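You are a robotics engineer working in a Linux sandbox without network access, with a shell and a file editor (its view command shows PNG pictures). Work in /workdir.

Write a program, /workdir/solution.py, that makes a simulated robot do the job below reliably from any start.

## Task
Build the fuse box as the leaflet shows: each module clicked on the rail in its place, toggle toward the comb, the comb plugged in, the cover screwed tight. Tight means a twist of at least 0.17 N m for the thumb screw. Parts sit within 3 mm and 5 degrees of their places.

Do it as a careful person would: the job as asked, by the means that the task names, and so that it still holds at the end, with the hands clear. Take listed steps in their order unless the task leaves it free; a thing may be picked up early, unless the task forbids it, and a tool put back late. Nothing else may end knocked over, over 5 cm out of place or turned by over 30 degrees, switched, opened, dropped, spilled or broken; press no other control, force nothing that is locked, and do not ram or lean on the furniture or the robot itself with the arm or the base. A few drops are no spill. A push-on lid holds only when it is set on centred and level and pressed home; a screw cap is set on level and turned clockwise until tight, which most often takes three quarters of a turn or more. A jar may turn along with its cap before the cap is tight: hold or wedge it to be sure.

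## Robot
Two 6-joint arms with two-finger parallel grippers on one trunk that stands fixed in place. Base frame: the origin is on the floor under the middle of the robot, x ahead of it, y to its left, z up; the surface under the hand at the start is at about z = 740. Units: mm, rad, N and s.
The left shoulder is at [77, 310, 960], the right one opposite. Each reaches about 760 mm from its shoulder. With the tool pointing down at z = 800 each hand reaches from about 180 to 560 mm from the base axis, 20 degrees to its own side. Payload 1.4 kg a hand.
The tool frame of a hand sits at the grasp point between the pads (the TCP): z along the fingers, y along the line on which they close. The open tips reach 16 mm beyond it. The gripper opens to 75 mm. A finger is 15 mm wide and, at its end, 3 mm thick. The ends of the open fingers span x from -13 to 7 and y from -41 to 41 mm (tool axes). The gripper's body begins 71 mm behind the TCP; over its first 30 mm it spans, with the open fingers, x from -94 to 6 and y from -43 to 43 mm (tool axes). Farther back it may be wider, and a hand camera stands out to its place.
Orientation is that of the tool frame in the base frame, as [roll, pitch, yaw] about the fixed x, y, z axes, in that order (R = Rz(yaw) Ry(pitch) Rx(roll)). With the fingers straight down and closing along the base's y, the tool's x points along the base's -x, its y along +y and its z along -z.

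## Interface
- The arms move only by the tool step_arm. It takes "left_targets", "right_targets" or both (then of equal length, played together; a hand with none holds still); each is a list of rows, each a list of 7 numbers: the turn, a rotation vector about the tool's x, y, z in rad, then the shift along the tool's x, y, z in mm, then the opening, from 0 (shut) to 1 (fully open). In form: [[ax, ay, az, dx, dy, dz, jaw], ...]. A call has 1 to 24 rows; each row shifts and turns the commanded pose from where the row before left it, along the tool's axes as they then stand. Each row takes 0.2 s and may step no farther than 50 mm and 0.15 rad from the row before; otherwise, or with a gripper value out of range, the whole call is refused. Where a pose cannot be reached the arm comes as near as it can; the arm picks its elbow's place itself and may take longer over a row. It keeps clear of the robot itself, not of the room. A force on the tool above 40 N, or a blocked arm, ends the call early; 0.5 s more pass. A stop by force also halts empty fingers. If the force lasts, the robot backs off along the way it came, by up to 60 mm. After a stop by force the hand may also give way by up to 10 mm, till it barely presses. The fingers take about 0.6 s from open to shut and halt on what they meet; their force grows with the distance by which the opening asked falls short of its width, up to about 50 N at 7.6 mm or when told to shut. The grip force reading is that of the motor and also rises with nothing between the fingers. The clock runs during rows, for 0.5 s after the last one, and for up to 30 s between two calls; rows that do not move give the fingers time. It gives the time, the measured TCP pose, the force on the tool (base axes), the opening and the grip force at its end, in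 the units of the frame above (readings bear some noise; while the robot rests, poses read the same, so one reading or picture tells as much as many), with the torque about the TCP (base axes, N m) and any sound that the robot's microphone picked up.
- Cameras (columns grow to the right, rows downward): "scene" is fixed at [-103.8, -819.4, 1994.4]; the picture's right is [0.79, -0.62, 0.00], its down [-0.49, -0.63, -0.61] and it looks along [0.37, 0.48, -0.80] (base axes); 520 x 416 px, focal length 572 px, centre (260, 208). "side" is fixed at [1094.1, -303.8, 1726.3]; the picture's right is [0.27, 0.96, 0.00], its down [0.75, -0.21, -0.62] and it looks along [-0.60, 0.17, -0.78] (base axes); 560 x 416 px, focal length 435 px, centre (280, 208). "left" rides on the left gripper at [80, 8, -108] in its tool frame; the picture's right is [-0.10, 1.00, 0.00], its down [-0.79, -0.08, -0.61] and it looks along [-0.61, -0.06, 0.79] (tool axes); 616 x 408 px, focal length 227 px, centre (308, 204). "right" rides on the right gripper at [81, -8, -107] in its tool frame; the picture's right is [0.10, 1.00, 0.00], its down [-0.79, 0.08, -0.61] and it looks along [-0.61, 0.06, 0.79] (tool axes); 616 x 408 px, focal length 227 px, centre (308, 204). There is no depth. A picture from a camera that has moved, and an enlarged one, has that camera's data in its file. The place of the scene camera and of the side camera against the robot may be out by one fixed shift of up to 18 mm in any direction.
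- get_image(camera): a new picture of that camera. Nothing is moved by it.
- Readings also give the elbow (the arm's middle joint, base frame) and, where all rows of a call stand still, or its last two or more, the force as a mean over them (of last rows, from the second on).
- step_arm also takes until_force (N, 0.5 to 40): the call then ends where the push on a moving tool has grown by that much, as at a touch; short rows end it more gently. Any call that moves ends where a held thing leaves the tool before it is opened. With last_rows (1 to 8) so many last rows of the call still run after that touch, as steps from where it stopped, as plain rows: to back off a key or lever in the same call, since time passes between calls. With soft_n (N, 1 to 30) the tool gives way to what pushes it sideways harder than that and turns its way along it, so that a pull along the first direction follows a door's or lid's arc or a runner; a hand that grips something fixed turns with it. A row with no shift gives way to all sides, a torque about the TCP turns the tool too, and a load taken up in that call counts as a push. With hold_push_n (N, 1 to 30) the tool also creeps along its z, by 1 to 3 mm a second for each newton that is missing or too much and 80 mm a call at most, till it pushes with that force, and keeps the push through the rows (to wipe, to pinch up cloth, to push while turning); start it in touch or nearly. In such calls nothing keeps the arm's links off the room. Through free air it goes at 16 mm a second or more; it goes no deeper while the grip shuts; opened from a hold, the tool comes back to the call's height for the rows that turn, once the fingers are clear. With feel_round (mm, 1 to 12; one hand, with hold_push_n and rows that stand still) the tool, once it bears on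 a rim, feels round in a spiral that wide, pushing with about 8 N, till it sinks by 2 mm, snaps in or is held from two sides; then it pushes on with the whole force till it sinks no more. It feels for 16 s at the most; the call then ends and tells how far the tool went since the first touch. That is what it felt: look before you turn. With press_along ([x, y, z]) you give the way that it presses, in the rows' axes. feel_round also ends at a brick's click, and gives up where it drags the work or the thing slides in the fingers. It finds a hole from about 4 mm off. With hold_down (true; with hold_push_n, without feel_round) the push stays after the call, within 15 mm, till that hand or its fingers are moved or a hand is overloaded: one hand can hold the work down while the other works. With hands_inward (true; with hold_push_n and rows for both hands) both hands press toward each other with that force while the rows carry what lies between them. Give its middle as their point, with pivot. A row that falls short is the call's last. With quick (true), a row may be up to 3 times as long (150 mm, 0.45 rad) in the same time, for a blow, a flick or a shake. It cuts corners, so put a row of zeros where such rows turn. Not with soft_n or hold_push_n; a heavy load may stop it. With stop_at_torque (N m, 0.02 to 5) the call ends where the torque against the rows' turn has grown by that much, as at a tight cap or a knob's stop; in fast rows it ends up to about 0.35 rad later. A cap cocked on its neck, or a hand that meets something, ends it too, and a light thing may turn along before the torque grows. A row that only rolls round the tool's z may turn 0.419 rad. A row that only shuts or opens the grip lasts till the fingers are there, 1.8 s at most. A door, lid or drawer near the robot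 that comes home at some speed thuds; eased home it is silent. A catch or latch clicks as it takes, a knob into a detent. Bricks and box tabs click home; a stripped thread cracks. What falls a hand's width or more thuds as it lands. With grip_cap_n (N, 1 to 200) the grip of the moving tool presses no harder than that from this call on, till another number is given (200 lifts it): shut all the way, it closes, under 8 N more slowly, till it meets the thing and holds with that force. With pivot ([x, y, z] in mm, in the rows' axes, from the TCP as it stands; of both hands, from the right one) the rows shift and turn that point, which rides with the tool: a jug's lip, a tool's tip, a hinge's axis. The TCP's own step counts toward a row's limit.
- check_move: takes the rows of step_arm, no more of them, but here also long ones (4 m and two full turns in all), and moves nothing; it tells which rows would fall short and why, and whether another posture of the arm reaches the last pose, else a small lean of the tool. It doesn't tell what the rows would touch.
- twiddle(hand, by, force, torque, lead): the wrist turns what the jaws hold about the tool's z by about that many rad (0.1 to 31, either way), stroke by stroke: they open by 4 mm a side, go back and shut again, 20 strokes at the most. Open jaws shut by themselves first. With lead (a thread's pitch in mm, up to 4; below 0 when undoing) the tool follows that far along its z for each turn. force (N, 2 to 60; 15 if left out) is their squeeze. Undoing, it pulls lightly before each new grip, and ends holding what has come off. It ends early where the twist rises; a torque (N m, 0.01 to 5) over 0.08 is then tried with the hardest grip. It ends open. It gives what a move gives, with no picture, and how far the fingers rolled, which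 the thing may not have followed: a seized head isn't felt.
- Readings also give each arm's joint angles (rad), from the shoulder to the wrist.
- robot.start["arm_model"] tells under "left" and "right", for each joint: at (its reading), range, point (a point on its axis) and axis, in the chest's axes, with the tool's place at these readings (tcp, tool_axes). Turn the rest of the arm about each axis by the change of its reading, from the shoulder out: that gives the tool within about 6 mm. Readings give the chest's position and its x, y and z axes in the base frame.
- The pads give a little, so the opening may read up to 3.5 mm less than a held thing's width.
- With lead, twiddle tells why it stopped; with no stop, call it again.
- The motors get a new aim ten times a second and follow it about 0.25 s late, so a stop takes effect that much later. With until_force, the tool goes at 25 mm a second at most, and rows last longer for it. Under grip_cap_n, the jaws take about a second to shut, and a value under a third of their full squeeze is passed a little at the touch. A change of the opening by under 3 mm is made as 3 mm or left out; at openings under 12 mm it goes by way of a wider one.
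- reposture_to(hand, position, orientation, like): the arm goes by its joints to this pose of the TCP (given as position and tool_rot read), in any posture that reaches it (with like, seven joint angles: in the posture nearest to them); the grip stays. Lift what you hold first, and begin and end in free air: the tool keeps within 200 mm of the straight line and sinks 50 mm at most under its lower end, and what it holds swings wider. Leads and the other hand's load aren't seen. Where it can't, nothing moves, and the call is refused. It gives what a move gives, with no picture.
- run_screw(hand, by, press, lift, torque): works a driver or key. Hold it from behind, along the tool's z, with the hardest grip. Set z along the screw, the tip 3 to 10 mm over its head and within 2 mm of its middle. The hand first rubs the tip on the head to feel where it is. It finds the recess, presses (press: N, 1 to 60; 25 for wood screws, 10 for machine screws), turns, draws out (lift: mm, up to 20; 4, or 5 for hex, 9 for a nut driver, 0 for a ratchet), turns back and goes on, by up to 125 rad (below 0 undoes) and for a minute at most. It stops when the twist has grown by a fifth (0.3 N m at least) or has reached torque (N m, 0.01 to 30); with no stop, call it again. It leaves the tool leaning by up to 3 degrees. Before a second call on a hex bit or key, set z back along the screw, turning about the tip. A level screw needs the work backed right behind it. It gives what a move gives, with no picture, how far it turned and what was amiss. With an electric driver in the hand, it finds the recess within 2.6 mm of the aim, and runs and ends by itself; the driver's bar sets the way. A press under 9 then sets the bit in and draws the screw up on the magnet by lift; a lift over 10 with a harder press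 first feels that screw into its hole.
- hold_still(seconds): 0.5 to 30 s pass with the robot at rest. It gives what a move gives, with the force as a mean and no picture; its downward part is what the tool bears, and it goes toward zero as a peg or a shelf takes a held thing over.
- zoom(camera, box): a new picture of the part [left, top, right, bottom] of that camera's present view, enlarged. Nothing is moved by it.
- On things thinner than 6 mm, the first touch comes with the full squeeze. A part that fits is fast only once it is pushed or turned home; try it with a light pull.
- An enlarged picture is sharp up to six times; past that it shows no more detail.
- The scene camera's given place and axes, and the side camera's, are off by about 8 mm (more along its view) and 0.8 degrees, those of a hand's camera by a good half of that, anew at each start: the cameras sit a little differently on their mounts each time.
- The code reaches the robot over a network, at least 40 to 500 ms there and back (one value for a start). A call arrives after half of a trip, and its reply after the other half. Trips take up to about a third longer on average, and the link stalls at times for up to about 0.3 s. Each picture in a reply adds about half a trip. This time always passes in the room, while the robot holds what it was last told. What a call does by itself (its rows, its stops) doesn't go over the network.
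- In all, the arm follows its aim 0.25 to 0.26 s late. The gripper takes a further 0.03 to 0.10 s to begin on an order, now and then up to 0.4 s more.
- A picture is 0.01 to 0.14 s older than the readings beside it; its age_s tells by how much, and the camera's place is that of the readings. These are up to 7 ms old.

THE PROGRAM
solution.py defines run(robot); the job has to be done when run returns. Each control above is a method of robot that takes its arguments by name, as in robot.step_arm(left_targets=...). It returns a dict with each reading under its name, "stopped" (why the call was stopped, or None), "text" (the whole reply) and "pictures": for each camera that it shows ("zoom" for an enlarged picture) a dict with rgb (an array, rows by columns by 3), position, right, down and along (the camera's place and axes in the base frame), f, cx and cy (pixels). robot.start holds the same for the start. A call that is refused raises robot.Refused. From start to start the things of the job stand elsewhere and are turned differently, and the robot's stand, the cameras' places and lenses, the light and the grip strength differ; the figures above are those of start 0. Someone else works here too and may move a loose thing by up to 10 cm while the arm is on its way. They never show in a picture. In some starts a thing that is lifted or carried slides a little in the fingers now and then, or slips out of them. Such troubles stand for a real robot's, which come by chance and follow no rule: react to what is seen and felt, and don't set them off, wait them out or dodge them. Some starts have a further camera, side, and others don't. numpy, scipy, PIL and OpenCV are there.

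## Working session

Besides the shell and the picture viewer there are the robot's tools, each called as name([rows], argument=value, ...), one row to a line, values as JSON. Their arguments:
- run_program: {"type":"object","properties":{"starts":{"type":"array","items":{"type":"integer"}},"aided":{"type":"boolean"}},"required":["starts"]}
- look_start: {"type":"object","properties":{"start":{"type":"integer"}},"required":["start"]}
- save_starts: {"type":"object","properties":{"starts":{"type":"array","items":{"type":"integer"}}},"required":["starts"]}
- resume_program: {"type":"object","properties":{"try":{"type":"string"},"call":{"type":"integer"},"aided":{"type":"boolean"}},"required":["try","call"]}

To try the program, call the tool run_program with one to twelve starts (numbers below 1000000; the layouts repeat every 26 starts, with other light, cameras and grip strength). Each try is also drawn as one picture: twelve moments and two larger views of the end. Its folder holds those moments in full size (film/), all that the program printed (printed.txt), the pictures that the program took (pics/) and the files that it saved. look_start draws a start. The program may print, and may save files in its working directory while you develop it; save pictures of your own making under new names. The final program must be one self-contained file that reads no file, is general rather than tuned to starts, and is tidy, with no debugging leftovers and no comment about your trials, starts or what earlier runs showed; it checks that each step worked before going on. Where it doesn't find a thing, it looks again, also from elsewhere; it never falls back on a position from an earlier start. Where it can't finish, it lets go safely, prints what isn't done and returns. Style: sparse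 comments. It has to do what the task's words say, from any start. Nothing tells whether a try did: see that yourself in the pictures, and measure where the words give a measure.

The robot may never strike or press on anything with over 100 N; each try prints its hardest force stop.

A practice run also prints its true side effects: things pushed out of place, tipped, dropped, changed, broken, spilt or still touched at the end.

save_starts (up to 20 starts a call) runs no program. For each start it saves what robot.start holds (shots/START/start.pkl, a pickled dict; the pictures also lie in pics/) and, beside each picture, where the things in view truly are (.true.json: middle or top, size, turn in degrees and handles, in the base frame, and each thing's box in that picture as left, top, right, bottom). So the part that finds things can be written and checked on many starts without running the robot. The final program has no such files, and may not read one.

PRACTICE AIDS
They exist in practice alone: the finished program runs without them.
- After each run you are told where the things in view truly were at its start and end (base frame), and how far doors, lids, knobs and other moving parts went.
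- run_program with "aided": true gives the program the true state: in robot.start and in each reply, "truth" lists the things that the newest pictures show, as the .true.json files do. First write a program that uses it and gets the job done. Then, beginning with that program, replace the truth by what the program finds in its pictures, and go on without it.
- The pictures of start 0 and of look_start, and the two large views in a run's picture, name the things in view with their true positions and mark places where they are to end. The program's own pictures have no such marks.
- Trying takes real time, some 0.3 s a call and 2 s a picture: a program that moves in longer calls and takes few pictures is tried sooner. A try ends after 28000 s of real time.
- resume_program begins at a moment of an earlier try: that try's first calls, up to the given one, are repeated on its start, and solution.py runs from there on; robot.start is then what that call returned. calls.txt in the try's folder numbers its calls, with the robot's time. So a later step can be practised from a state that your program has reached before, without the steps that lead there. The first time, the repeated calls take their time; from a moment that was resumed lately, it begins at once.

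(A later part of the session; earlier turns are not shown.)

```bash
cd /workdir/w/src; cat d_fit.py e_arm.py
```

```text
from b_shape import *

# ---------------------------------------------------------------- pictures and model fitting

class Guess:
    """A pose under estimation, with its prior. Without a spread it is held fixed."""

    def __init__(self, T, mm=None, deg=None, about=(0, 0, 0)):
        self.T, self.prior, self.about = T.copy(), T.copy(), np.array(about, float)
        self.weight = None
        if mm is not None:
            spread = np.concatenate([np.broadcast_to(mm, 3), np.broadcast_to(deg, 3) * DEG])
            self.weight = np.diag(1 / spread ** 2)

    def centre(self):
        return apply(self.T, self.about)

    def offset(self):
        return np.concatenate([self.centre() - apply(self.prior, self.about), rotvec(self.T[:3, :3] @ self.prior[:3, :3].T)])

    def nudge(self, d):
        self.T = shift(*d[:3]) @ turn(d[3:], self.centre()) @ self.T


def camera_pose(picture):
    R = np.column_stack([picture["right"], picture["down"], picture["along"]]).astype(float)
    u, _, vt = np.linalg.svd(R)
    return pose(picture["position"], u @ vt)


def find_blobs(image, paint):
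    u, v, top = chroma(image)
    if paint in ("black", "white"):
        small = cv2.resize(image, None, fx=0.25, fy=0.25, interpolation=cv2.INTER_AREA).clip(0, 255).astype(np.uint8)
        around = cv2.resize(cv2.medianBlur(small, 41), image.shape[1::-1]).astype(np.float32) + 10
        if paint == "black":
            masks = [(top < share * around.max(axis=2)) & (v < tint) for share, tint in ((0.6, 0.12), (0.8, 0.02))]
        else:
            masks = [(image[..., 2] > share * around[..., 2]) & (np.hypot(u, v) < 0.13) for share in (1.0, 1.3)]
    else:
        pu, pv = PAINTS[paint][:2]
        size = math.hypot(pu, pv)
        share, off = (u * pu + v * pv) / size ** 2, np.abs(u * pv - v * pu) / size
        masks = [(share > least) & (off < 0.04 + 0.14 * share) & (top > 45) for least in (0.55, 0.75)]
    found = []
    for mask in masks:
        mask = cv2.morphologyEx(mask.astype(np.uint8), cv2.MORPH_CLOSE, np.ones((3, 3)))
        _, _, stats, middles = cv2.connectedComponentsWithStats(cv2.morphologyEx(mask, cv2.MORPH_OPEN, np.ones((2, 2))))
        found += [(2 * middle, 4.0 * area) for middle, area in zip(middles[1:], stats[1:, 4]) if area > 10]
    return found


class View:
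    """A picture with the estimate of the pose that it was taken from."""

    def __init__(self, picture, eye, gains=1.0):
        self.f, self.c = float(picture["f"]), np.array([picture["cx"], picture["cy"]]) - 0.5
        self.rgb = np.asarray(picture["rgb"])
        self.size = np.array(self.rgb.shape[1::-1])
        self.eye, self.riders = eye, []
        self.balance(gains)

    def balance(self, gains):
        self.gains, self._levels, self._blobs = np.float32(gains), [], {}

    def blobs(self, paint):
        """Patches of a paint: the middle and the area of each, in pixels."""
        if paint not in self._blobs:
            self._blobs[paint] = find_blobs(self.level(1).astype(np.float32), paint)
        return self._blobs[paint]

    def level(self, k):
        if not self._levels:
            raw = self.rgb.astype(np.float32)
            glare = np.clip((raw.min(axis=2, keepdims=True) - 215) / 30, 0, 1)
            raw *= self.gains + glare * (1 - self.gains)
            self._levels.append(cv2.convertScaleAbs(cv2.GaussianBlur(raw, (0, 0), 0.6)))
        while len(self._levels) <= k:
            self._levels.append(cv2.pyrDown(self._levels[-1]))
        return self._levels[k]

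    def sample(self, uv, k=0):
        flat = (uv / 2 ** k).reshape(len(uv), -1, 2).astype(np.float32)
        out = cv2.remap(self.level(k), flat, None, cv2.INTER_LINEAR, borderMode=cv2.BORDER_REPLICATE)
        return out.reshape(*uv.shape[:-1], 3).astype(np.float32)

    def pixels(self, local):
        return local[..., :2] / np.maximum(local[..., 2:], 1e-3) * self.f + self.c

    def project(self, points):
        return self.pixels(apply(inv(self.eye.T), points))

    def rays(self, uv):
        uv = np.asarray(uv, float)
        return np.concatenate([(uv - self.c) / self.f, np.ones((*uv.shape[:-1], 1))], axis=-1)

    def on_level(self, uv, height):
        d = self.rays(uv) @ self.eye.T[:3, :3].T
        return self.eye.T[:3, 3] + d * (height - self.eye.T[2, 3]) / np.minimum(d[..., 2:], -1e-3)

    def scale(self, point):
        """Pixels per mm at a point."""
        return self.f / max(apply(inv(self.eye.T), point)[2], 40.0)

    def inside(self, uv, border=3):
        return np.all((uv > border) & (uv < self.size - 1 - border), axis=-1)

    def hidden(self, local, others):
        """Which points (camera frame) lie behind other shapes."""
        out = np.zeros(len(local), bool)
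        if not len(local):
            return out
        C = inv(self.eye.T)
        directions = local / np.linalg.norm(local, axis=1, keepdims=True)
        for shape, T, swell in self.riders + [(s, C @ T, w) for s, T, w in others]:
            middle = apply(T, shape.middle)
            reach, radius = np.linalg.norm(middle), shape.radius + 2 * swell
            near = ~out
            if reach > radius:
                near &= directions @ middle > math.sqrt(reach ** 2 - radius ** 2)
            if near.any():
                back = inv(T)
                out[near] = shape.bulk.cast(back[:3, 3], local[near] @ back[:3, :3].T, swell) > 1
        return out


class Outline:
    """The points of a shape's edges that a view should show, with the paints on both sides."""

    def __init__(self, view, shape, T, others=(), k=0, most=260):
        M = inv(view.eye.T) @ T
        back = inv(M)
        eye = back[:3, 3]
        a, b, n1, n2 = np.moveaxis(shape.edges, 1, 0)
        front1, front2 = np.sum((eye - a) * n1, axis=1) > 0, np.sum((eye - a) * n2, axis=1) > 0
        smooth = np.sum(n1 * n2, axis=1) > 0.7
        index = np.flatnonzero(np.where(smooth, front1 ^ front2, front1 | front2))
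        a, b = a[index], b[index]
        depth = np.maximum(apply(M, (a + b) / 2)[:, 2], 90)
        length = np.linalg.norm((b - a) @ M[:2, :3].T, axis=1) * view.f / depth
        ends = np.cumsum(length)
        at = np.arange(0.5, ends[-1], max(3.0 * 2 ** k, ends[-1] / (2.2 * most)))
        which = np.searchsorted(ends, at)
        share = 1 - (ends[which] - at) / length[which]
        points = a[which] + share[:, None] * (b - a)[which]
        local = apply(M, points)
        keep = np.flatnonzero((local[:, 2] > 30) & view.inside(view.pixels(local)))
        self.wanted = 0
        if len(keep):
            keep = keep[shape.cast(eye, points[keep] - eye) < 1 + 0.35 / local[keep, 2]]
            self.wanted = len(keep)
            keep = keep[~view.hidden(local[keep], others)]
        self.count = 0
        if not len(keep):
            return
        uv = view.pixels(local[keep])
        along = view.pixels(local[keep] + 1e-3 * (b - a)[which[keep]] @ M[:3, :3].T) - uv
        normal = along[:, ::-1] * [1, -1] / (np.linalg.norm(along, axis=1, keepdims=True) + 1e-12)
        side = 2.0 * 2 ** k * normal
        _, paint, faces = shape.cast(eye, view.rays(np.vstack([uv - side, uv + side])) @ back[:3, :3].T, faces=True)
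        paint, faces = paint.reshape(2, -1), faces.reshape(2, -1, 3)
        same = paint[0] == paint[1]
        good = ~same | ((np.sum(faces[0] * faces[1], axis=1) < 0.75) & (paint[0] >= 0))
        self.shown = len(keep) / self.wanted
        keep = keep[good]
        self.count = len(keep)
        self.points, self.uv, self.normal, self.paint = points[keep], uv[good], normal[good], paint[:, good]
        self.edge, self.share = index[which[keep]], share[keep]
        lit = (faces[1] - faces[0])[good] @ T[2, :3]
        self.lighter = np.where(same[good] & (np.abs(lit) > 0.6), np.sign(lit), 0)
        black = (self.paint == PAINT["black"]).astype(int)
        self.lighter = np.where(same[good], self.lighter, black[0] - black[1])

    def measure(self, view, k, reach):
        """Edges found along each normal: their offsets in pixels and how well each fits."""
        step = 2 ** k
        s = np.arange(-reach - 2, reach + 3) * step
        line = self.uv[:, None] + s[None, :, None] * self.normal[:, None]
        along = 1.3 * step * (self.normal[:, ::-1] * [1, -1])[:, None]
        before, on, after = view.sample(line - along, k), view.sample(line, k), view.sample(line + along, k)
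        colour = (before + on + after) / 3
        rise = colour[:, 2:] - colour[:, :-2]
        noise = 5 + 0.045 * colour[:, 1:-1].mean(axis=2)
        across = np.sqrt(np.mean(rise ** 2, axis=2) + 2 * np.var(rise, axis=2))
        lengthwise = np.sqrt(np.mean((after - before)[:, 2:-2] ** 2, axis=2))
        left, mid, right = across[:, :-2], across[:, 1:-1], across[:, 2:]
        self.offsets = s[2:-2] + step * np.clip(0.5 * (left - right) / np.minimum(left - 2 * mid + right, -1e-3), -0.5, 0.5)
        fit = ((mid >= left) & (mid > right)) * mid ** 2 / (mid ** 2 + noise[:, 1:-1] ** 2 + 2 * lengthwise ** 2)
        fit *= np.where(rise[:, 1:-1].sum(axis=2) * self.lighter[:, None] < 0, 0.35, 1.0)
        sides = colour[:, :-4], colour[:, 4:]
        for own, other in ((0, 1), (1, 0)):
            paint = np.where(self.paint[own] < 0, ANY, self.paint[own])[:, None]
            fit *= 0.2 + 0.8 * likeness(sides[own], paint)
            tinted = (self.paint[other] != self.paint[own])[:, None] & (PAINT_TABLE[paint, 2] > 0)
            fit *= np.where(tinted, 1 - 0.5 * likeness(sides[other], paint), 1.0)
        self.fits = fit * view.inside(line[:, 2:-2], 1)

    def score(self, width=1.2):
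        return float(np.max(self.fits * np.exp(-0.5 * (self.offsets / width) ** 2), axis=1).mean())


def edge_slopes(view, outline, world):
    """Change of each edge offset (pixels) with a shift of its point in the base frame."""
    local = apply(inv(view.eye.T), world)
    n = outline.normal
    slope = np.column_stack([n, -np.sum(n * local[:, :2], axis=1) / local[:, 2]]) * view.f / local[:, 2:]
    return slope @ view.eye.T[:3, :3].T


def fit(sights, mm, least=0.0):
    """Adjusts the poses of shapes and cameras so that model edges meet picture edges.

    sights: (view, shape, guess, shapes in the way); mm: how far off the edges may be at first."""
    free = list({id(g): g for view, _, guess, _ in sights for g in (guess, view.eye) if g.weight is not None}.values())
    column = {id(g): slice(6 * i, 6 * i + 6) for i, g in enumerate(free)}
    scales = [view.scale(apply(guess.T, shape.middle)) for view, shape, guess, _ in sights]
    information = np.zeros((6 * len(free),) * 2)
    while True:
        last = mm * max(scales) < 3.5 or mm <= least
        terms = []
        for (view, shape, guess, others), scale in zip(sights, scales):
            pixels = max(mm * scale, 2.0)
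            k = int(np.clip(math.ceil(math.log2(pixels / 9)), 0, 2))
            outline = Outline(view, shape, guess.T, others, k)
            if outline.count < 4:
                continue
            outline.measure(view, k, min(14, math.ceil(pixels / 2 ** k) + 1))
            world = apply(guess.T, outline.points)
            slope = edge_slopes(view, outline, world)
            J = np.zeros((outline.count, 6 * len(free)))
            for g, sign in ((guess, 1), (view.eye, -1)):
                if g.weight is not None:
                    J[:, column[id(g)]] = sign * np.hstack([slope, np.cross(world - g.centre(), slope)])
            terms.append((outline, J, pixels, 2 ** k))
        prior, pull = np.zeros_like(information), np.zeros(6 * len(free))
        for g in free:
            prior[column[id(g)], column[id(g)]] = g.weight
            pull[column[id(g)]] = -g.weight @ g.offset()
        d = np.zeros(6 * len(free))
        for share in (0.6, 0.6, 0.45, 0.45, 0.33, 0.33, 0.25, 0.25):
            information, target = prior.copy(), pull.copy()
            for outline, J, pixels, step in terms:
                width = max(share * pixels, 0.6 * step)
                w = outline.fits * np.exp(-0.5 * ((outline.offsets - (J @ d)[:, None]) / width) ** 2)
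                total = w.sum(axis=1) + 1e-9
                weight = total / (total + 0.2) / (2 * width + 0.3) ** 2
                information += J.T @ (J * weight[:, None])
                target += J.T @ (weight * (w * outline.offsets).sum(axis=1) / total)
            d = np.linalg.solve(information, target)
        for g in free:
            g.nudge(d[column[id(g)]])
        if last:
            break
        mm *= 0.45
    if free:
        covariance = np.linalg.inv(information)
        for g in free:
            g.covariance = covariance[column[id(g)], column[id(g)]]


def agreement(view, shape, T, others=()):
    """How well a view shows a shape at a pose (0 to 1), and on how many edge points that rests."""
    outline = Outline(view, shape, T, others)
    if outline.count < 6:
        return 0.0, 0
    outline.measure(view, 0, 3)
    return outline.score(max(1.1, 0.35 * view.scale(apply(T, shape.middle)))), outline.count


class Finder:
    """Slides shapes over a picture, to find poses that are too far off for fitting."""

    BINS = 8

    def __init__(self, view, shape, middle, mm):
        scale = view.scale(middle)
        self.view, self.shape, self.mm = view, shape, mm
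        self.k = k = int(np.clip(round(math.log2(scale * np.clip(max(shape.radius / 24, mm / 25), 0.9, 4.5))), 0, 3))
        image, pad = view.level(k), (1.5 * shape.radius + mm) * scale / 2 ** k + 8
        centre, size = view.project(middle) / 2 ** k, np.array(image.shape[1::-1])
        self.corner = np.clip(centre - pad, 0, size - 8).astype(int)
        (left, top), (right, bottom) = self.corner, np.clip(centre + pad, self.corner + 8, size).astype(int)
        self.image = image[top:bottom, left:right].astype(np.float32)
        gx, gy = cv2.Sobel(self.image, -1, 1, 0, scale=0.25), cv2.Sobel(self.image, -1, 0, 1, scale=0.25)
        xx, yy, xy = (gx * gx).mean(axis=2), (gy * gy).mean(axis=2), (gx * gy).mean(axis=2)
        power = xx + yy + (8 + 0.06 * self.image.mean(axis=2)) ** 2
        self.edges = []
        for a in np.arange(self.BINS) * math.pi / self.BINS:
            c, s = math.cos(a), math.sin(a)
            response = ((c * c * xx + s * s * yy + 2 * c * s * xy) / power) ** 3
            self.edges.append(cv2.GaussianBlur(response.astype(np.float32), (0, 0), 0.9))
        self.paints = {}

    def paint_map(self, paint):
        if paint not in self.paints:
            self.paints[paint] = likeness(self.image, np.array(paint)).astype(np.float32)
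        return self.paints[paint]

    @staticmethod
    def gather(image, uv, reach, blank):
        """Sum of an image over points, for every shift within reach."""
        low, high = uv.min(axis=0) - reach, uv.max(axis=0) + reach + 1
        M = np.float32([[1, 0, -low[0]], [0, 1, -low[1]]])
        part = cv2.warpAffine(image, M, tuple(int(v) for v in high - low), flags=cv2.INTER_NEAREST, borderValue=blank)
        windows = np.lib.stride_tricks.sliding_window_view(part, (2 * reach + 1,) * 2)
        at = uv - low - reach
        return windows[at[:, 1], at[:, 0]].sum(axis=0)

    def slide(self, T, others=()):
        """The best score for shifts of a pose on its level, and the pose that gives it."""
        view, shape, step = self.view, self.shape, 2 ** self.k
        outline = Outline(view, shape, T, others, self.k, most=130)
        if outline.count < 8:
            return 0.0, T
        middle = apply(T, shape.middle)
        reach = int(min(60, self.mm * view.scale(middle) / step + 1))
        uv = outline.uv / step - self.corner
        bins = np.round(np.arctan2(outline.normal[:, 1], outline.normal[:, 0]) / math.pi * self.BINS).astype(int) % self.BINS
        cells = np.round(uv).astype(int)
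        edges = sum(self.gather(self.edges[b], cells[bins == b], reach, 0.15) for b in np.unique(bins)) / outline.count
        paints = outline.paint.ravel()
        sides = np.round(np.vstack([uv - 2 * outline.normal, uv + 2 * outline.normal])).astype(int)
        opposite = outline.paint[::-1].ravel()
        colour, total = 0.0, 1e-9
        for paint in np.unique(paints[(paints >= 0) & (paints != ANY)]):
            own, beside = paints == paint, (opposite == paint) & (paints < 0)
            weight = math.sqrt(own.sum())
            agree = self.gather(self.paint_map(paint), sides[own], reach, 0.3) / own.sum()
            if beside.any():
                agree = agree - 0.5 * self.gather(self.paint_map(paint), sides[beside], reach, 0.3) / own.sum()
            colour, total = colour + weight * agree, total + weight
        score = edges * (0.25 + np.maximum(colour / total, 0))
        row, col = np.unravel_index(score.argmax(), score.shape)
        moved = view.on_level(view.project(middle) + (np.array([col, row]) - reach) * step, middle[2])
        return float(score[row, col]), shift(*moved - middle) @ T
from d_fit import *
from c_models import *

# ---------------------------------------------------------------- arms

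def pose_error(goal, T):
    return np.concatenate([goal[:3, 3] - T[:3, 3], rotvec(goal[:3, :3] @ T[:3, :3].T)])


class Trouble(Exception):
    """A step did not work."""


class Arm:
    """One arm. Its joints are soft and stick, so motor aims lead the wanted angles by the learnt friction."""

    SLACK = np.array([4.0, 1.6, 0.3, 0.6, 2.1, 1.2]) / 1000
    SCATTER = np.array([1.0, 2.5, 6.0, 3.0, 2.0, 2.0]) / 1000
    LEAD = np.array([[-6, -31, -20, -18, -14, -14], [6, 26, 17, 16, 15, 14]]) / 1000
    STIFFNESS = np.array([80.0, 80.0, 80.0, 40.0, 10.0, 10.0])
    CHOICES = [np.flatnonzero(c) for c in itertools.product((0, 1), repeat=6)][1:]

    def __init__(self, robot, name):
        self.robot, self.name, self.sign = robot, name, 1 if name == "left" else -1
        start = robot.start
        self.kin = Kinematics(start["arm_model"][name], np.array(start["chest position"]))
        self.offset, self.slack = np.zeros(6), np.zeros(6)
        self.lead = self.LEAD.copy()
        self.part = self.grasp = self.pinch = self.motors = None
        self.held_width, self.heard = 0.0, ""
        self.read(start)
        self.aim, self.jaw = self.motors.copy(), self.width
        picture = start["pictures"][name]
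        self.lens, self.frame = picture["f"], np.array(np.shape(picture["rgb"])[1::-1], float)
        self.mount = self.told_mount = inv(self.kin.forward(self.motors)) @ camera_pose(picture)
        self.gains = np.ones(3)

    def read(self, reply):
        n = self.name
        told = pose(reply[n + "_position"], Rotation.from_euler("xyz", reply[n + "_tool_rot"]).as_matrix())
        self.update(told, self.kin.angles(reply[n + "_joint angles"]))
        self.reply, self.width = reply, float(reply[n + "_grip_width"])
        self.heard += "".join(line for line in reply.get("text", "").splitlines() if line.startswith("heard"))
        self.force = np.array(reply.get(n + "_mean force") or reply[n + "_ft_force"], float)

    def update(self, told, q):
        w = np.repeat([1 / 0.2, 1000], 3)
        J = self.kin.jacobian(q) * w[:, None]
        q = q + np.linalg.solve(J.T @ J + 1e6 * np.eye(6), J.T @ (w * pose_error(told, self.kin.forward(q))))
        if self.motors is not None:
            self.slack = np.clip(self.slack - (q - self.motors), -self.SLACK, self.SLACK)
        self.motors = q

    def resync(self, aim):
        """Gives the motors a known aim, since the sum of many rows drifts and a stop changes it."""
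        T = self.kin.forward(aim)
        try:
            self.read(self.robot.reposture_to(hand=self.name, position=T[:3, 3].tolist(), like=self.kin.readings(aim),
                                              orientation=Rotation.from_matrix(T[:3, :3]).as_euler("xyz").tolist()))
        except self.robot.Refused as why:
            print("resync refused", why)
        self.aim = aim

    def look(self, points=None, border=12.0, most=4.0):
        """A picture from the hand camera, enlarged to just hold the given points."""
        box = None
        if points is not None:
            local = apply(inv(self.T @ self.mount), points)
            local[:, 2] = np.maximum(local[:, 2], 40)
            uv, pad = local[:, :2] / local[:, 2:] * self.lens + self.frame / 2, border * self.lens / local[:, 2:]
            low, high = np.maximum((uv - pad).min(axis=0), 0), np.minimum((uv + pad).max(axis=0), self.frame)
            share = max(((high - low) / self.frame).max(), 1 / most)
            if share < 0.9:
                corner = np.clip((low + high - share * self.frame) / 2, 0, (1 - share) * self.frame)
                box = [*corner, *(corner + share * self.frame)]
        return self.view(self.picture(box))

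    def scan(self):
        """The upper two thirds of the hand camera's view, pieced together from enlarged pictures."""
        w, h = self.frame / 3
        tiles = [[self.picture([x * w, y * h, (x + 1) * w, (y + 1) * h]) for x in range(3)] for y in range(2)]
        return self.view(dict(tiles[0][0], rgb=np.vstack([np.hstack([tile["rgb"] for tile in row]) for row in tiles])))

    def picture(self, box=None):
        if box is None:
            picture = self.robot.get_image(camera=self.name)["pictures"][self.name]
        else:
            picture = self.robot.zoom(camera=self.name, box=[float(v) for v in box])["pictures"]["zoom"]
        told = camera_pose(picture)
        self.told_mount = blend(self.told_mount, inv(self.kin.forward(self.motors)) @ told, 0.3)
        self.update(told @ inv(self.told_mount), self.motors)
        return picture

    def view(self, picture):
        view = View(picture, Guess(self.T @ self.mount), self.gains)
        view.arm, view.joints = self, self.motors + self.slack
        view.riders = [(shape, inv(self.mount), 1.2) for shape in (fingers(self.width), PALM)]
        return view

    def aim_view(self, view):
        """Brings an earlier view up to the present calibration."""
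        view.eye.T = self.kin.forward(view.joints + self.offset) @ self.mount

    @property
    def q(self):
        return self.motors + self.offset + self.slack

    @property
    def T(self):
        return self.kin.forward(self.q)

    def send(self, aims, still=0, **options):
        """Plays motor aims, one row or more for each. Returns why the robot stopped them, if it did."""
        rows, ends, at = [], [], self.aim
        before = self.kin.forward(at)
        for aim in list(aims) + [aims[-1] if len(aims) else at] * still:
            aim = self.kin.clamp(aim)
            mm, rad = gap(before, self.kin.forward(aim))
            parts = max(1, math.ceil(max(mm / 45, rad / 0.135)))
            for k in range(1, parts + 1):
                ends.append(at + (aim - at) * k / parts)
                T = self.kin.forward(ends[-1])
                step = inv(before) @ T
                rows.append([float(v) for v in (*rotvec(step), *step[:3, 3], min(1.0, max(0.0, self.jaw / 75)))])
                before = T
            at = aim
        for k in range(0, len(rows), 24):
            reply = self.robot.step_arm(**{self.name + "_targets": rows[k:k + 24]}, **options)
            self.aim = ends[min(k + 24, len(rows)) - 1]
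            self.read(reply)
            if reply["stopped"]:
                print("STOP", self.name, reply["stopped"])
                self.resync(self.motors)
                return reply["stopped"]
        return None

    def aim_for(self, q, way):
        """Motor aims that bring the joints to q, coming the given ways; a joint with no way rests."""
        lead = np.where(way > 0, self.lead[1], np.where(way < 0, self.lead[0], self.lead.mean(axis=0)))
        return q - self.offset + np.where(way == 0, -self.slack, way * self.SLACK) + lead

    def learn(self, way, before, rate):
        lag, moved = self.aim - self.motors, (self.motors - before) * way > 0.0015
        for j in np.flatnonzero(way):
            k = int(way[j] > 0)
            change = lag[j] - self.lead[k, j]
            if moved[j] or change * way[j] > 0:
                change = rate * np.clip(change, -0.015, 0.015) if moved[j] else np.clip(change, -0.005, 0.005)
                self.lead[:, j] += change * np.where(np.arange(2) == k, 1.0, 0.3)
        self.lead = np.clip(self.lead, self.LEAD - 0.014, self.LEAD + 0.014)

    def follow(self, path, free=True, **options):
        """Runs through joint angles, one row each."""
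        here, way, aims, before = self.q, np.zeros(6), [], self.motors
        for k, q in enumerate(path):
            ahead = path[min(k + 2, len(path) - 1)] - here
            turned = np.where(np.abs(ahead) > 0.002, np.sign(ahead), way)
            if not aims:
                aims.append(self.aim_for(here, turned))
            way, here = turned, q
            aims.append(self.aim_for(q, way))
        stop = self.send(aims, still=1, **options)
        if free and not stop:
            self.learn(way, before, 0.4)
        return stop

    def trim(self, goal, weights, point):
        """One small step toward a pose, by the joints that do it most surely."""
        T = self.T
        error = pose_error(goal @ shift(*point), T @ shift(*point)) * weights
        J = self.kin.jacobian(self.q)
        J[:3] += np.cross(J[3:].T, T[:3, :3] @ point).T
        J *= weights[:, None]
        doubt = np.sum(J * J, axis=0) * self.SCATTER ** 2
        best, step = error @ error, np.zeros(6)
        for joints in self.CHOICES:
            A = J[:, joints]
            d = np.linalg.solve(A.T @ A + 400 * np.eye(len(joints)), A.T @ error)
            cost = np.sum((error - A @ d) ** 2) + doubt[joints].sum()
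            if cost < best:
                best, step = cost, np.zeros(6)
                step[joints] = d
        if not step.any():
            return False
        way, before = np.sign(step), self.motors
        self.send([self.aim_for(self.q, way), self.aim_for(self.q + step, way)], still=1)
        self.learn(way, before, 0.7)
        return True

    def settle(self, goal, across=0.7, height=1.2, deg=0.8, point=(0, 0, 0), tries=5):
        """Trims the pose until a point on the tool is within the tolerances."""
        weights, point = 1 / np.array([across, across, height] + [deg * DEG] * 3), np.array(point, float)
        for _ in range(tries):
            if np.abs(pose_error(goal @ shift(*point), self.T @ shift(*point)) * weights).max() < 1:
                return True
            if not self.trim(goal, weights, point):
                break
        return False

    def line(self, goal, mm=25.0, start=None):
        start = self.T if start is None else start
        far, angle = gap(start, goal)
        n = max(1, math.ceil(max(far / mm, angle / (mm * 0.004))))
        return [self.kin.reach(blend(start, goal, k / n), self.offset) for k in range(1, n + 1)]

    def slide(self, goal, mm=25.0, **options):
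        return self.follow(self.line(goal, mm), **options)

    def push(self, force, base):
        """Leans on something with a force (base axes), on top of the given motor aims."""
        return self.send([base + self.kin.jacobian(self.q)[:3].T @ force / self.STIFFNESS / 800], still=2)

    def relax(self):
        self.send([self.aim_for(self.q, np.zeros(6))], still=1)

    def grip(self, width, **options):
        self.jaw = width
        return self.send([self.aim], **options)

    def find_mount(self):
        """Finds where the camera sits from the outline of the fingers at two openings."""
        mount = self.mount
        hand, shots = Guess(np.eye(4), 5, 0.45, mount[:3, 3]), []
        for width in (75, 25):
            self.grip(width)
            view = View(self.picture(np.array([1, 1, 2, 2]) / 3 * np.tile(self.frame, 2)), Guess(mount))
            shots.append((view, fingers(self.width), hand, [(PALM, shift(3, 0, 16), 0)]))
        fit(shots, 14)
        fit(shots, 3)
        self.mount = inv(hand.T) @ mount
```

```bash
cd /workdir/w/src; cat f_scene.py
```

```text
from e_arm import *

# ---------------------------------------------------------------- what is where

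class Thing:
    """mark: a paint that gives it away, where that lies, and its least and greatest area;
    rests: the ways it can lie, as turns about x and y, likeliest first; spins: its symmetry about z;
    twin: the axis of a half turn after which it looks much the same; goal: its place in the box."""

    def __init__(self, name, shape, mark=None, rests=((0, 0),), spins=1, twin=None, goal=None):
        self.name, self.shape, self.mark, self.goal = name, shape, mark, goal
        self.rests = [rot(X * a * DEG) @ rot(Y * b * DEG) for a, b in rests]
        self.spins = [turn(Z * 2 * math.pi * k / spins) for k in range(spins)]
        self.twin = None if twin is None else turn(twin * math.pi, shape.middle)
        self.T, self.seated = None, False

    def turns(self, rest):
        """Distinct orientations in one way of lying, a few millimetres apart."""
        full = 2 * math.pi / (len(self.spins) if abs(rest[2, 2]) > 0.99 else 1)
        steps = math.ceil(full / max(7 * DEG, min(30 * DEG, 9 / self.shape.radius)))
        return [rot(Z * full * k / steps) @ rest for k in range(steps)]

    @property
    def middle(self):
        return apply(self.T, self.shape.middle)

    def resting(self, R, xy, level=TABLE):
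        middle = R @ self.shape.middle
        return pose((xy[0] - middle[0], xy[1] - middle[1], level - (self.shape.corners @ R[2]).min()), R)

    def reversal(self, view, T, others=()):
        """How much darker a view is where the part's black pieces would be if it were turned round."""
        if self.twin is None:
            return 0.0
        uv = view.project(apply(T, self.shape.corners))
        grid = np.stack(np.meshgrid(*np.linspace(uv.min(axis=0), uv.max(axis=0), 48).T), axis=-1).reshape(-1, 2)
        grid = grid[view.inside(grid)]
        if not len(grid):
            return 0.0
        rays, black = view.rays(grid), []
        for U in (T, T @ self.twin):
            back = inv(U) @ view.eye.T
            depth, paint, _ = self.shape.cast(back[:3, 3], rays @ back[:3, :3].T, faces=True)
            black.append((paint == PAINT["black"]) & ~view.hidden(rays / np.maximum(depth, 1e-4)[:, None], others))
        light = view.sample(grid[:, None])[:, 0].max(axis=1) + 15
        own, turned = light[black[0] & ~black[1]], light[black[1] & ~black[0]]
        if min(len(own), len(turned)) < 4:
            return 0.0
        return math.log(np.median(own) / np.median(turned)) * min(1.0, min(len(own), len(turned)) / 25)

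    def is_reversed(self, view, T, others=()):
        evidence = self.reversal(view, T, others)
        if evidence: print("reversal", self.name, evidence)
        return evidence > 0.3

    def flattened(self, T):
        """The pose turned to lie flat, if it nearly does."""
        up = max((R[2] @ S[:3, :3] for R in self.rests for S in self.spins), key=lambda v: v @ T[2, :3])
        if angle_between(up, T[2, :3]) > 11 * DEG:
            return None
        return turn(rotvec(swing(T[:3, :3] @ up, Z)), apply(T, self.shape.middle)) @ T


class Calibration:
    """Kalman filter over the joint offsets and camera tilts of both arms, with the box as the landmark."""

    SPREAD = np.array([15, 30, 30, 40, 30, 40, 6, 6, 6]) / 1000
    JITTER = np.array([1.5, 1.5, 2.0, 2.0, 2.0, 2.0]) / 1000

    def __init__(self, arms, box):
        self.arms, self.box = arms, box
        self.P = np.diag(np.concatenate([self.SPREAD, self.SPREAD, [0, 0, 0]]) ** 2)
        self.forget_box()

    def forget_box(self):
        self.P[18:], self.P[:, 18:] = 0, 0
        self.P[18:, 18:] = np.diag([80, 80, 0.5]) ** 2

    def slopes(self, view, point):
        """How a point that is fixed to the camera moves with each unknown of its arm."""
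        places, axes, T = view.arm.kin.chain(view.joints + view.arm.offset)
        places, axes = np.vstack([places] + [T[:3, 3]] * 3), np.vstack([axes, T[:3, :3].T])
        return np.vstack([np.cross(axes, point - places).T, axes.T])

    def doubt(self, view, point):
        own = 9 * self.arms.index(view.arm)
        J = self.slopes(view, point)[:3]
        return math.sqrt(np.trace(J @ self.P[own:own + 9, own:own + 9] @ J.T))

    def correct(self, view, seen):
        """Takes in where a view shows the box. Returns how surprising that was."""
        arm, box, own = view.arm, self.box, 9 * self.arms.index(view.arm)
        relative, about = inv(view.eye.T) @ seen.T, shift(*seen.about)
        self.P[own:own + 6, own:own + 6] += np.eye(6) * 0.0005 ** 2
        offset, mount, place, d = arm.offset, arm.mount, box.T, np.zeros(21)
        for k in range(3):
            T = view.eye.T @ relative @ about
            J, H = self.slopes(view, T[:3, 3]), np.zeros((6, 21))
            H[:, own:own + 9], H[[0, 1, 5], [18, 19, 20]] = -J, 1
            noise = seen.covariance + (J[:, :6] * self.JITTER ** 2) @ J[:, :6].T + np.diag([0.4] * 3 + [0.003] * 3) ** 2
            error = pose_error(T, box.T @ about) + H @ d
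            S = np.linalg.inv(H @ self.P @ H.T + noise)
            surprise = math.sqrt(error @ S @ error / 6)
            if k == 0 and surprise > 3.5:
                self.forget_box()
                S = np.linalg.inv(H @ self.P @ H.T + noise)
                if error @ S @ error / 6 > 16:
                    return surprise
            gain = self.P @ H.T @ S
            d = gain @ error
            arm.offset, arm.mount = offset + d[own:own + 6], turn(d[own + 6:own + 9]) @ mount
            box.T = shift(d[18], d[19]) @ turn(Z * d[20], apply(place, seen.about)) @ place
            arm.aim_view(view)
        other, d = self.arms[1 - own // 9], d[9 - own:18 - own]
        other.offset, other.mount = other.offset + d[:6], turn(d[6:]) @ other.mount
        self.P = self.P - gain @ H @ self.P
        self.P = (self.P + self.P.T) / 2
        return surprise


def levelled(T):
    return pose((*T[:2, 3], TABLE), rot(Z * heading(T[:3, 0])))


def shifted_guesses(view, shape, T, mm, turns, others):
    """Poses near T, best first, that a coarse search over shifts and turns suggests."""
    middle = apply(T, shape.middle)
    finder = Finder(view, shape, middle, mm)
    found = [finder.slide(turn(Z * deg * DEG, middle) @ T, others) for deg in turns]
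    return [T for _, T in sorted(found, key=lambda f: -f[0])]


class Scene:
    def __init__(self, robot):
        self.arms = [Arm(robot, "left"), Arm(robot, "right")]
        self.box = Thing("box", BOX)
        self.boards = [Thing("breaker board", BREAKER_BOARD), Thing("cover board", COVER_BOARD)]
        self.bars = [Thing(c + " bar", BARS[c], (c, (0, 0, 18), 250, 3200), ((0, 0), (90, 0), (180, 0), (0, 90)), 2, X,
                           shift(e * SOCKET_X, SOCKET_Y, FLOOR)) for c, e in (("blue", -1), ("green", 1))]
        sides, ends = ((0, 90), (0, -90)), ((90, 0), (-90, 0))
        self.module = Thing("earth leakage module", MODULE, ("white", (0, 0, 32), 1200, 11000), sides + ((0, 0),) + ends,
                            twin=Z, goal=shift(-3 * PITCH, RAIL_Y, SEAT))
        self.breakers = [Thing(c + " breaker", BREAKERS[c], (c, (0, 0, 66), 100, 2200), ((0, 0),) + sides + ends,
                               twin=Z, goal=shift((k - 1.5) * PITCH, RAIL_Y, SEAT)) for k, c in enumerate(RATINGS)]
        self.comb = Thing("comb", COMB, ("black", (0, -10, 17), 350, 3800), ((90, 0), (0, 0), (-133, 0), (35, 0)),
                          goal=shift(PITCH / 2, RAIL_Y + PIN_Y, SEAT + SHOULDER - PIN))
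        self.cover = Thing("cover", COVER, ("yellow", (-85, 56, COVER_TOP), 70, 600), goal=shift(0, 0, POST_TOP + 3 - COVER_TOP))
        self.screws = [Thing("thumb screw", SCREW, ("black", (0, 0, 24), 170, 1000), ((0, 0), (180, 0), (90, 0)), 12,
                             goal=shift(e * POST_X, 0, POST_TOP + 3 - SHAFT)) for e in (-1, 1)]
        self.parts = self.bars + [self.module] + self.breakers + [self.comb, self.cover] + self.screws
        self.things = [self.box] + self.boards + self.parts
        self.calibration = Calibration(self.arms, self.box)

    def place_of(self, thing):
        for arm in self.arms:
            if arm.part is thing:
                return arm.T @ arm.grasp
        return self.box.T @ thing.goal if thing.seated else thing.T

    def solids(self, without=(), swell=0.0):
        known = [t for t in self.things if t not in without and self.place_of(t) is not None]
        return [(t.shape, self.place_of(t), swell) for t in known] + [(TRUNK, np.eye(4), swell)]

    @staticmethod
    def fit_box(view, T, mm, others):
        for reach in (mm, 4):
            guess = Guess(T, 20, 5, BOX.middle)
            fit([(view, BOX, guess, others)], reach)
            T = guess.T
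        score, count = agreement(view, BOX, T, others)
        return score * (count > 60), guess

    def see_box(self, view, mm=6.0):
        """Fits the box in a view and updates the calibration. Returns the box's pose as that view shows it."""
        box, others = self.box, self.solids([self.box], 2.0)
        best, seen = 0.0, None
        for mm in (max(mm, min(60, 2.5 * self.calibration.doubt(view, box.middle))), 45):
            tries = shifted_guesses(view, BOX, box.T, mm, (0, -4, 4), others)[:2] + [box.T] if mm > 9 else [box.T]
            best, seen = max([(best, seen)] + [self.fit_box(view, T, min(mm, 12), others) for T in tries], key=lambda f: f[0])
            if best > 0.47:
                break
        if best < 0.35:
            print("box not seen", best)
            return None
        relative = inv(view.eye.T) @ seen.T
        before = pose_error(seen.T, box.T)
        surprise = self.calibration.correct(view, seen)
        print("box", view.arm.name, round(best, 2), "off", before[:3], before[3:] * 1000, "surprise", round(surprise, 1))
        return view.eye.T @ relative

    def ground(self, points):
        """The height of the table or the board under each point."""
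        floor = np.full(len(points), TABLE)
        for board in self.boards:
            if board.T is not None:
                floor[np.all(np.abs(apply(inv(board.T), points)[:, :2]) < board.shape.high[:2] - 2, axis=1)] = TABLE + BOARD
        return floor

    def dropped(self, thing, T, eye):
        """The pose moved along the line of sight until it rests on the table or a board."""
        ray, moved = apply(T, thing.shape.middle) - eye, T
        for _ in range(2):
            points = apply(moved, thing.shape.skin)
            floor = self.ground(points) if thing in self.parts else TABLE
            moved = shift(*ray * (floor - points[:, 2]).max() / min(ray[2], -20)) @ moved
        return moved if abs(moved[2, 3] - T[2, 3]) < 18 else T

    def fit_resting(self, view, thing, T, mm, others):
        """Fits a thing that may lean, and takes it to lie flat unless that fits worse."""
        shape, eye, score = thing.shape, view.eye.T[:3, 3], 0.0
        if thing in self.parts:
            free = Guess(self.dropped(thing, T, eye), (15, 15, 4), (5, 5, 12), shape.middle)
            fit([(view, shape, free, others)], mm)
            score, T, mm = agreement(view, shape, free.T, others)[0], free.T, 3
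        flat = thing.flattened(T)
        if flat is not None:
            bound = Guess(self.dropped(thing, flat, eye), (15, 15, 2.5), (0.6, 0.6, 12), shape.middle)
            fit([(view, shape, bound, others)], mm)
            flat_score = agreement(view, shape, bound.T, others)[0]
            if flat_score > score - 0.04:
                return flat_score, bound.T
        return score, T

    def fit_leaning(self, view, thing, T, others):
        """Fits a part closely; where it shows poorly, also tries whether it leans on an edge."""
        found = [self.fit_resting(view, thing, T, 3, others)]
        if found[0][0] < 0.55 and thing in self.parts and np.ptp(self.ground(apply(T, thing.shape.corners))) > 0:
            for axis in T[:3, :3].T[np.abs(T[2, :3]) < 0.7]:
                for deg in (-13, 13):
                    score, leaning = self.fit_resting(view, thing, turn(axis * deg * DEG, apply(T, thing.shape.middle)) @ T, 5, others)
                    found.append((score - 0.04, leaning))
        return max(found, key=lambda f: f[0])

    def track(self, view, thing, mm=6.0):
        """Corrects the pose of a resting thing. Returns how well the view shows it there."""
        others = self.solids([thing], 1.0)
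        tries = [thing.T] + (shifted_guesses(view, thing.shape, thing.T, mm, (0, -10, 10), others)[:2] if mm > 6 else [])
        score, T = max((self.fit_resting(view, thing, T, min(mm, 5), others) for T in tries), key=lambda f: f[0])
        score, T = self.fit_leaning(view, thing, T, others)
        if thing.is_reversed(view, T, others):
            score, T = self.fit_resting(view, thing, T @ thing.twin, 3, others)
        print("track", thing.name, round(score, 2), pose_error(T, thing.T)[:3], "z", round(apply(T, thing.shape.corners)[:, 2].min(), 1))
        if score > 0.3:
            thing.T = T
        return score

    @staticmethod
    def see_held(view):
        """Corrects the pose of the part in the fingers. Returns how well the view shows it there."""
        arm = view.arm
        shape, own = arm.part.shape, copy.copy(view)
        own.eye = Guess(arm.mount)
        before = agreement(own, shape, arm.grasp)[0]
        found = [(before + 0.035, arm.grasp)]
        for mm in (3, 8):
            T = arm.grasp
            for reach in (mm, 2):
                guess = Guess(T, (mm, 0.7, mm), (1.5, 1.5 * mm, 1.5), apply(inv(T), (0, 0, 6)))
                fit([(own, shape, guess, [])], reach)
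                T = guess.T
            found.append((agreement(own, shape, T)[0] - mm / 500, T))
        score, T = max(found, key=lambda f: f[0])
        print("held", arm.part.name, before, score, pose_error(T, arm.grasp) * [1, 1, 1, 57, 57, 57])
        if score > 0.28:
            arm.grasp = T
        return score

    def see_offered(self, view, giver, T, mm):
        """Fits the part that the other hand holds out. Returns the score and the pose."""
        shape, M = giver.part.shape, T @ inv(giver.grasp)
        hand = [(fingers(giver.width), M, 1.5), (PALM, M, 2.0)]
        found = []
        for guess in [T] + (shifted_guesses(view, shape, T, mm, (0,), hand) if mm > 6 else []):
            for reach in (min(mm, 8), 3):
                free = Guess(guess, 6, 2.5, shape.middle)
                fit([(view, shape, free, hand)], reach)
                guess, M = free.T, free.T @ inv(giver.grasp)
                hand = [(fingers(giver.width), M, 1.5), (PALM, M, 2.0)]
            found.append((agreement(view, shape, guess, hand)[0], guess))
        score, seen = max(found, key=lambda f: f[0])
        print("offered", round(score, 2), pose_error(seen, T) * [1, 1, 1, 57, 57, 57])
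        return score, seen

    def search(self, view, thing, uv, mm, others, rests):
        """For each way of lying, the best pose of a thing whose mark shows at a pixel, with its score."""
        shape, point, tries = thing.shape, thing.mark[1], []
        finder = Finder(view, shape, view.on_level(uv, TABLE + point[2]), mm)
        for rank, rest in enumerate(rests):
            for R in thing.turns(rest):
                T = thing.resting(R, (0, 0), TABLE + 6 * (thing in self.parts))
                mark = apply(T, point)
                score, T = finder.slide(shift(*view.on_level(uv, mark[2]) - mark) @ T, others)
                tries.append((score, rank, T))
        tries.sort(key=lambda t: -t[0])
        found = []
        for rank in range(len(rests)):
            own = [T for score, r, T in tries if r == rank and score > max(0.04, (0.75 if rank else 0.55) * tries[0][0])]
            fits = [self.fit_resting(view, thing, T, np.clip(shape.radius / 8, 3, 14), others) for T in own[:2 if rank else 4]]
            for _, T in sorted(fits, key=lambda f: -f[0])[:1 if rank else 2]:
                score, T = self.fit_resting(view, thing, T, 3, others)
                if 0.2 < score < 0.45:
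                    score, T = self.fit_leaning(view, thing, T, others)
                found.append((score, 0.04 * min(rank, 2), T))
        return found

    def sightings(self, views, thing, others):
        """Patches that may be a thing's mark and that no known thing accounts for, the best seen first."""
        paint, point, least, most = thing.mark
        known = [(s, T, 3.0) for s, T, _ in others if s not in (BREAKER_BOARD, COVER_BOARD)]
        out = []
        for view in views:
            for uv, area in view.blobs(paint):
                p = view.on_level(uv, TABLE + 6 + point[2])
                scale, ray = view.scale(p), unit(p - view.eye.T[:3, 3])
                if not (150 < p[0] < 800 and abs(p[1]) < 740 and least < area / scale ** 2 < most):
                    continue
                if view.inside(uv) and not view.hidden(1.5 * apply(inv(view.eye.T), [p]), known)[0]:
                    rim = view.project(p + min(thing.shape.radius, 110) * np.array([X, -X, Y, -Y, 0.5 * Z, 0 * Z]))
                    shown = view.inside(rim) & ~view.hidden(view.rays(rim) * 400, [])
                    out.append((min(scale, 2.4) * ray[2] ** 2 * shown.mean() ** 2, view, uv, p))
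        return sorted(out, key=lambda s: -s[0])

    @staticmethod
    def shown_at(view, thing, others, T=None):
        """The pose of a thing as one view shows it."""
        guess = Guess(thing.T if T is None else T, (5, 5, 3), 0.8, thing.shape.middle)
        fit([(view, thing.shape, guess, others)], 7)
        return guess.T

    def support(self, views, thing, T, others):
        """How well all views together bear out a pose."""
        total, weight = 0.0, 0.35
        for view in views:
            outline = Outline(view, thing.shape, T, others)
            if outline.count > 15:
                score, count = agreement(view, thing.shape, self.shown_at(view, thing, others, T), others)
                share = min(1.0, count / 120) * min(1.0, view.scale(T[:3, 3]) / 1.7) * outline.shown
                share *= view.inside(view.project(apply(T, thing.shape.skin))).mean()
                total, weight = total + share * score, weight + share
        return total / weight

    def detect(self, views, thing, rests=None):
        """Finds a part in any of the views. Returns how well they show it."""
        others, best, tried = self.solids([thing], 1.0), (0.0, None), []
        for _, view, uv, p in self.sightings(views, thing, others)[:16]:
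            near = [v for v, q in tried if np.linalg.norm(p - q) < 32]
            if view in near or len(near) > 2:
                continue
            tried.append((view, p))
            found = self.search(view, thing, uv, 16, others, rests or thing.rests)
            top = max((score for score, _, _ in found), default=0)
            for score, penalty, T in found:
                if score > max(0.28, top - 0.1) and clearance([(thing.shape, shift(z=4) @ T)], others) > -5:
                    best = max(best, (self.support(views, thing, T, others) - penalty, T), key=lambda f: f[0])
            if best[0] > 0.42:
                break
        if best[0] > 0.2:
            thing.T = best[1]
            if thing.twin is not None and sum(thing.reversal(view, self.shown_at(view, thing, others), others) for view in views) > 0.1:
                thing.T = thing.T @ thing.twin
        print("detect", thing.name, round(best[0], 2), len(tried))
        return best[0]

    def sweep(self, views, thing, near, facing, others):
        """The likeliest poses, view by view, of a large thing that stands on the table near a place."""
        near = np.array([*near[:2], TABLE + BOARD])
        for view in views:
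            if view.inside(view.project(near), -100):
                finder = Finder(view, thing.shape, near, 50)
                tries = [finder.slide(thing.resting(rot(Z * (facing + deg * DEG)), near[:2] + (x, y)), others)
                         for x, y, deg in itertools.product((-80, 0, 80), (-80, 0, 80), range(-20, 21, 5))]
                for _, T in sorted(tries, key=lambda f: -f[0])[:4]:
                    yield view, T

    def detect_box(self, views):
        best = 0.35
        for near in itertools.product((620, 400), (0, -200, 200)):
            for view, T in self.sweep(views, self.box, near, -math.pi / 2, []):
                score, guess = self.fit_box(view, T, 14, [])
                if score > best:
                    best, self.box.T = score, levelled(guess.T)
            if self.box.T is not None:
                break
        print("detect box", round(best, 2))

    def detect_board(self, views, board, near):
        others = self.solids([board], 1.0)
        found = [self.fit_resting(view, board, self.fit_resting(view, board, T, 14, others)[1], 5, others)
                 for view, T in self.sweep(views, board, near, heading(self.box.T[:3, 0]), others)]
        found = [(self.support(views, board, T, others), T) for _, T in sorted(found, key=lambda f: -f[0])[:6]]
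        score, T = max(found, key=lambda f: f[0], default=(0, None))
        if score > 0.15:
            board.T = levelled(T)
        print("detect", board.name, round(score, 2))

    def refine(self, views, thing):
        """Fits a known part anew in the view that shows it best."""
        others = self.solids([thing], 1.0)
        self.track(max(views, key=lambda v: Outline(v, thing.shape, thing.T, others, most=2000).count), thing)

    def balance(self, views):
        """Takes the colour cast out of each camera, by the white floor of the box."""
        floor = apply(self.box.T, list(itertools.product(range(-95, 96, 5), (-60, -50, -40, 15, 22), [FLOOR])))
        for arm in self.arms:
            own, colours = [v for v in views if v.arm is arm], [np.zeros((0, 3))]
            for view in own:
                uv = view.project(floor)
                uv = uv[view.inside(uv) & ~view.hidden(apply(inv(view.eye.T), floor), [])].astype(int)
                colours.append(view.rgb[uv[:, 1], uv[:, 0]])
            colours = np.vstack(colours)
            colours = colours[colours.max(axis=1) < 240]
            if len(colours) > 40:
                white = np.median(colours, axis=0)
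                arm.gains = np.array([0.96, 1.005, 1.035]) * white.mean() / white
            for view in own:
                view.balance(arm.gains)

    def calibrate(self, views):
        for view in views:
            view.arm.aim_view(view)
            if view.inside(view.project(self.box.middle), -50):
                self.see_box(view, 15)
        for view in views:
            view.arm.aim_view(view)

    def detect_all(self, views):
        """Looks for everything that is not yet known."""
        tall = [t for t in [self.cover] + self.breakers if t.T is None]
        for thing in tall:
            self.detect(views, thing, thing.rests[:1])
        for board, on_it in zip(self.boards, (self.breakers, [self.cover])):
            middles = [t.middle for t in on_it if t.T is not None]
            if board.T is None and middles:
                self.detect_board(views, board, np.mean(middles, axis=0) + 50 * (Y if len(on_it) == 1 else X))
        for thing in tall:
            if thing.T is not None:
                self.refine(views, thing)
        for thing in self.parts:
            if thing.T is None:
                self.detect(views, thing, thing.rests[:2] if thing in self.bars else None)
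```

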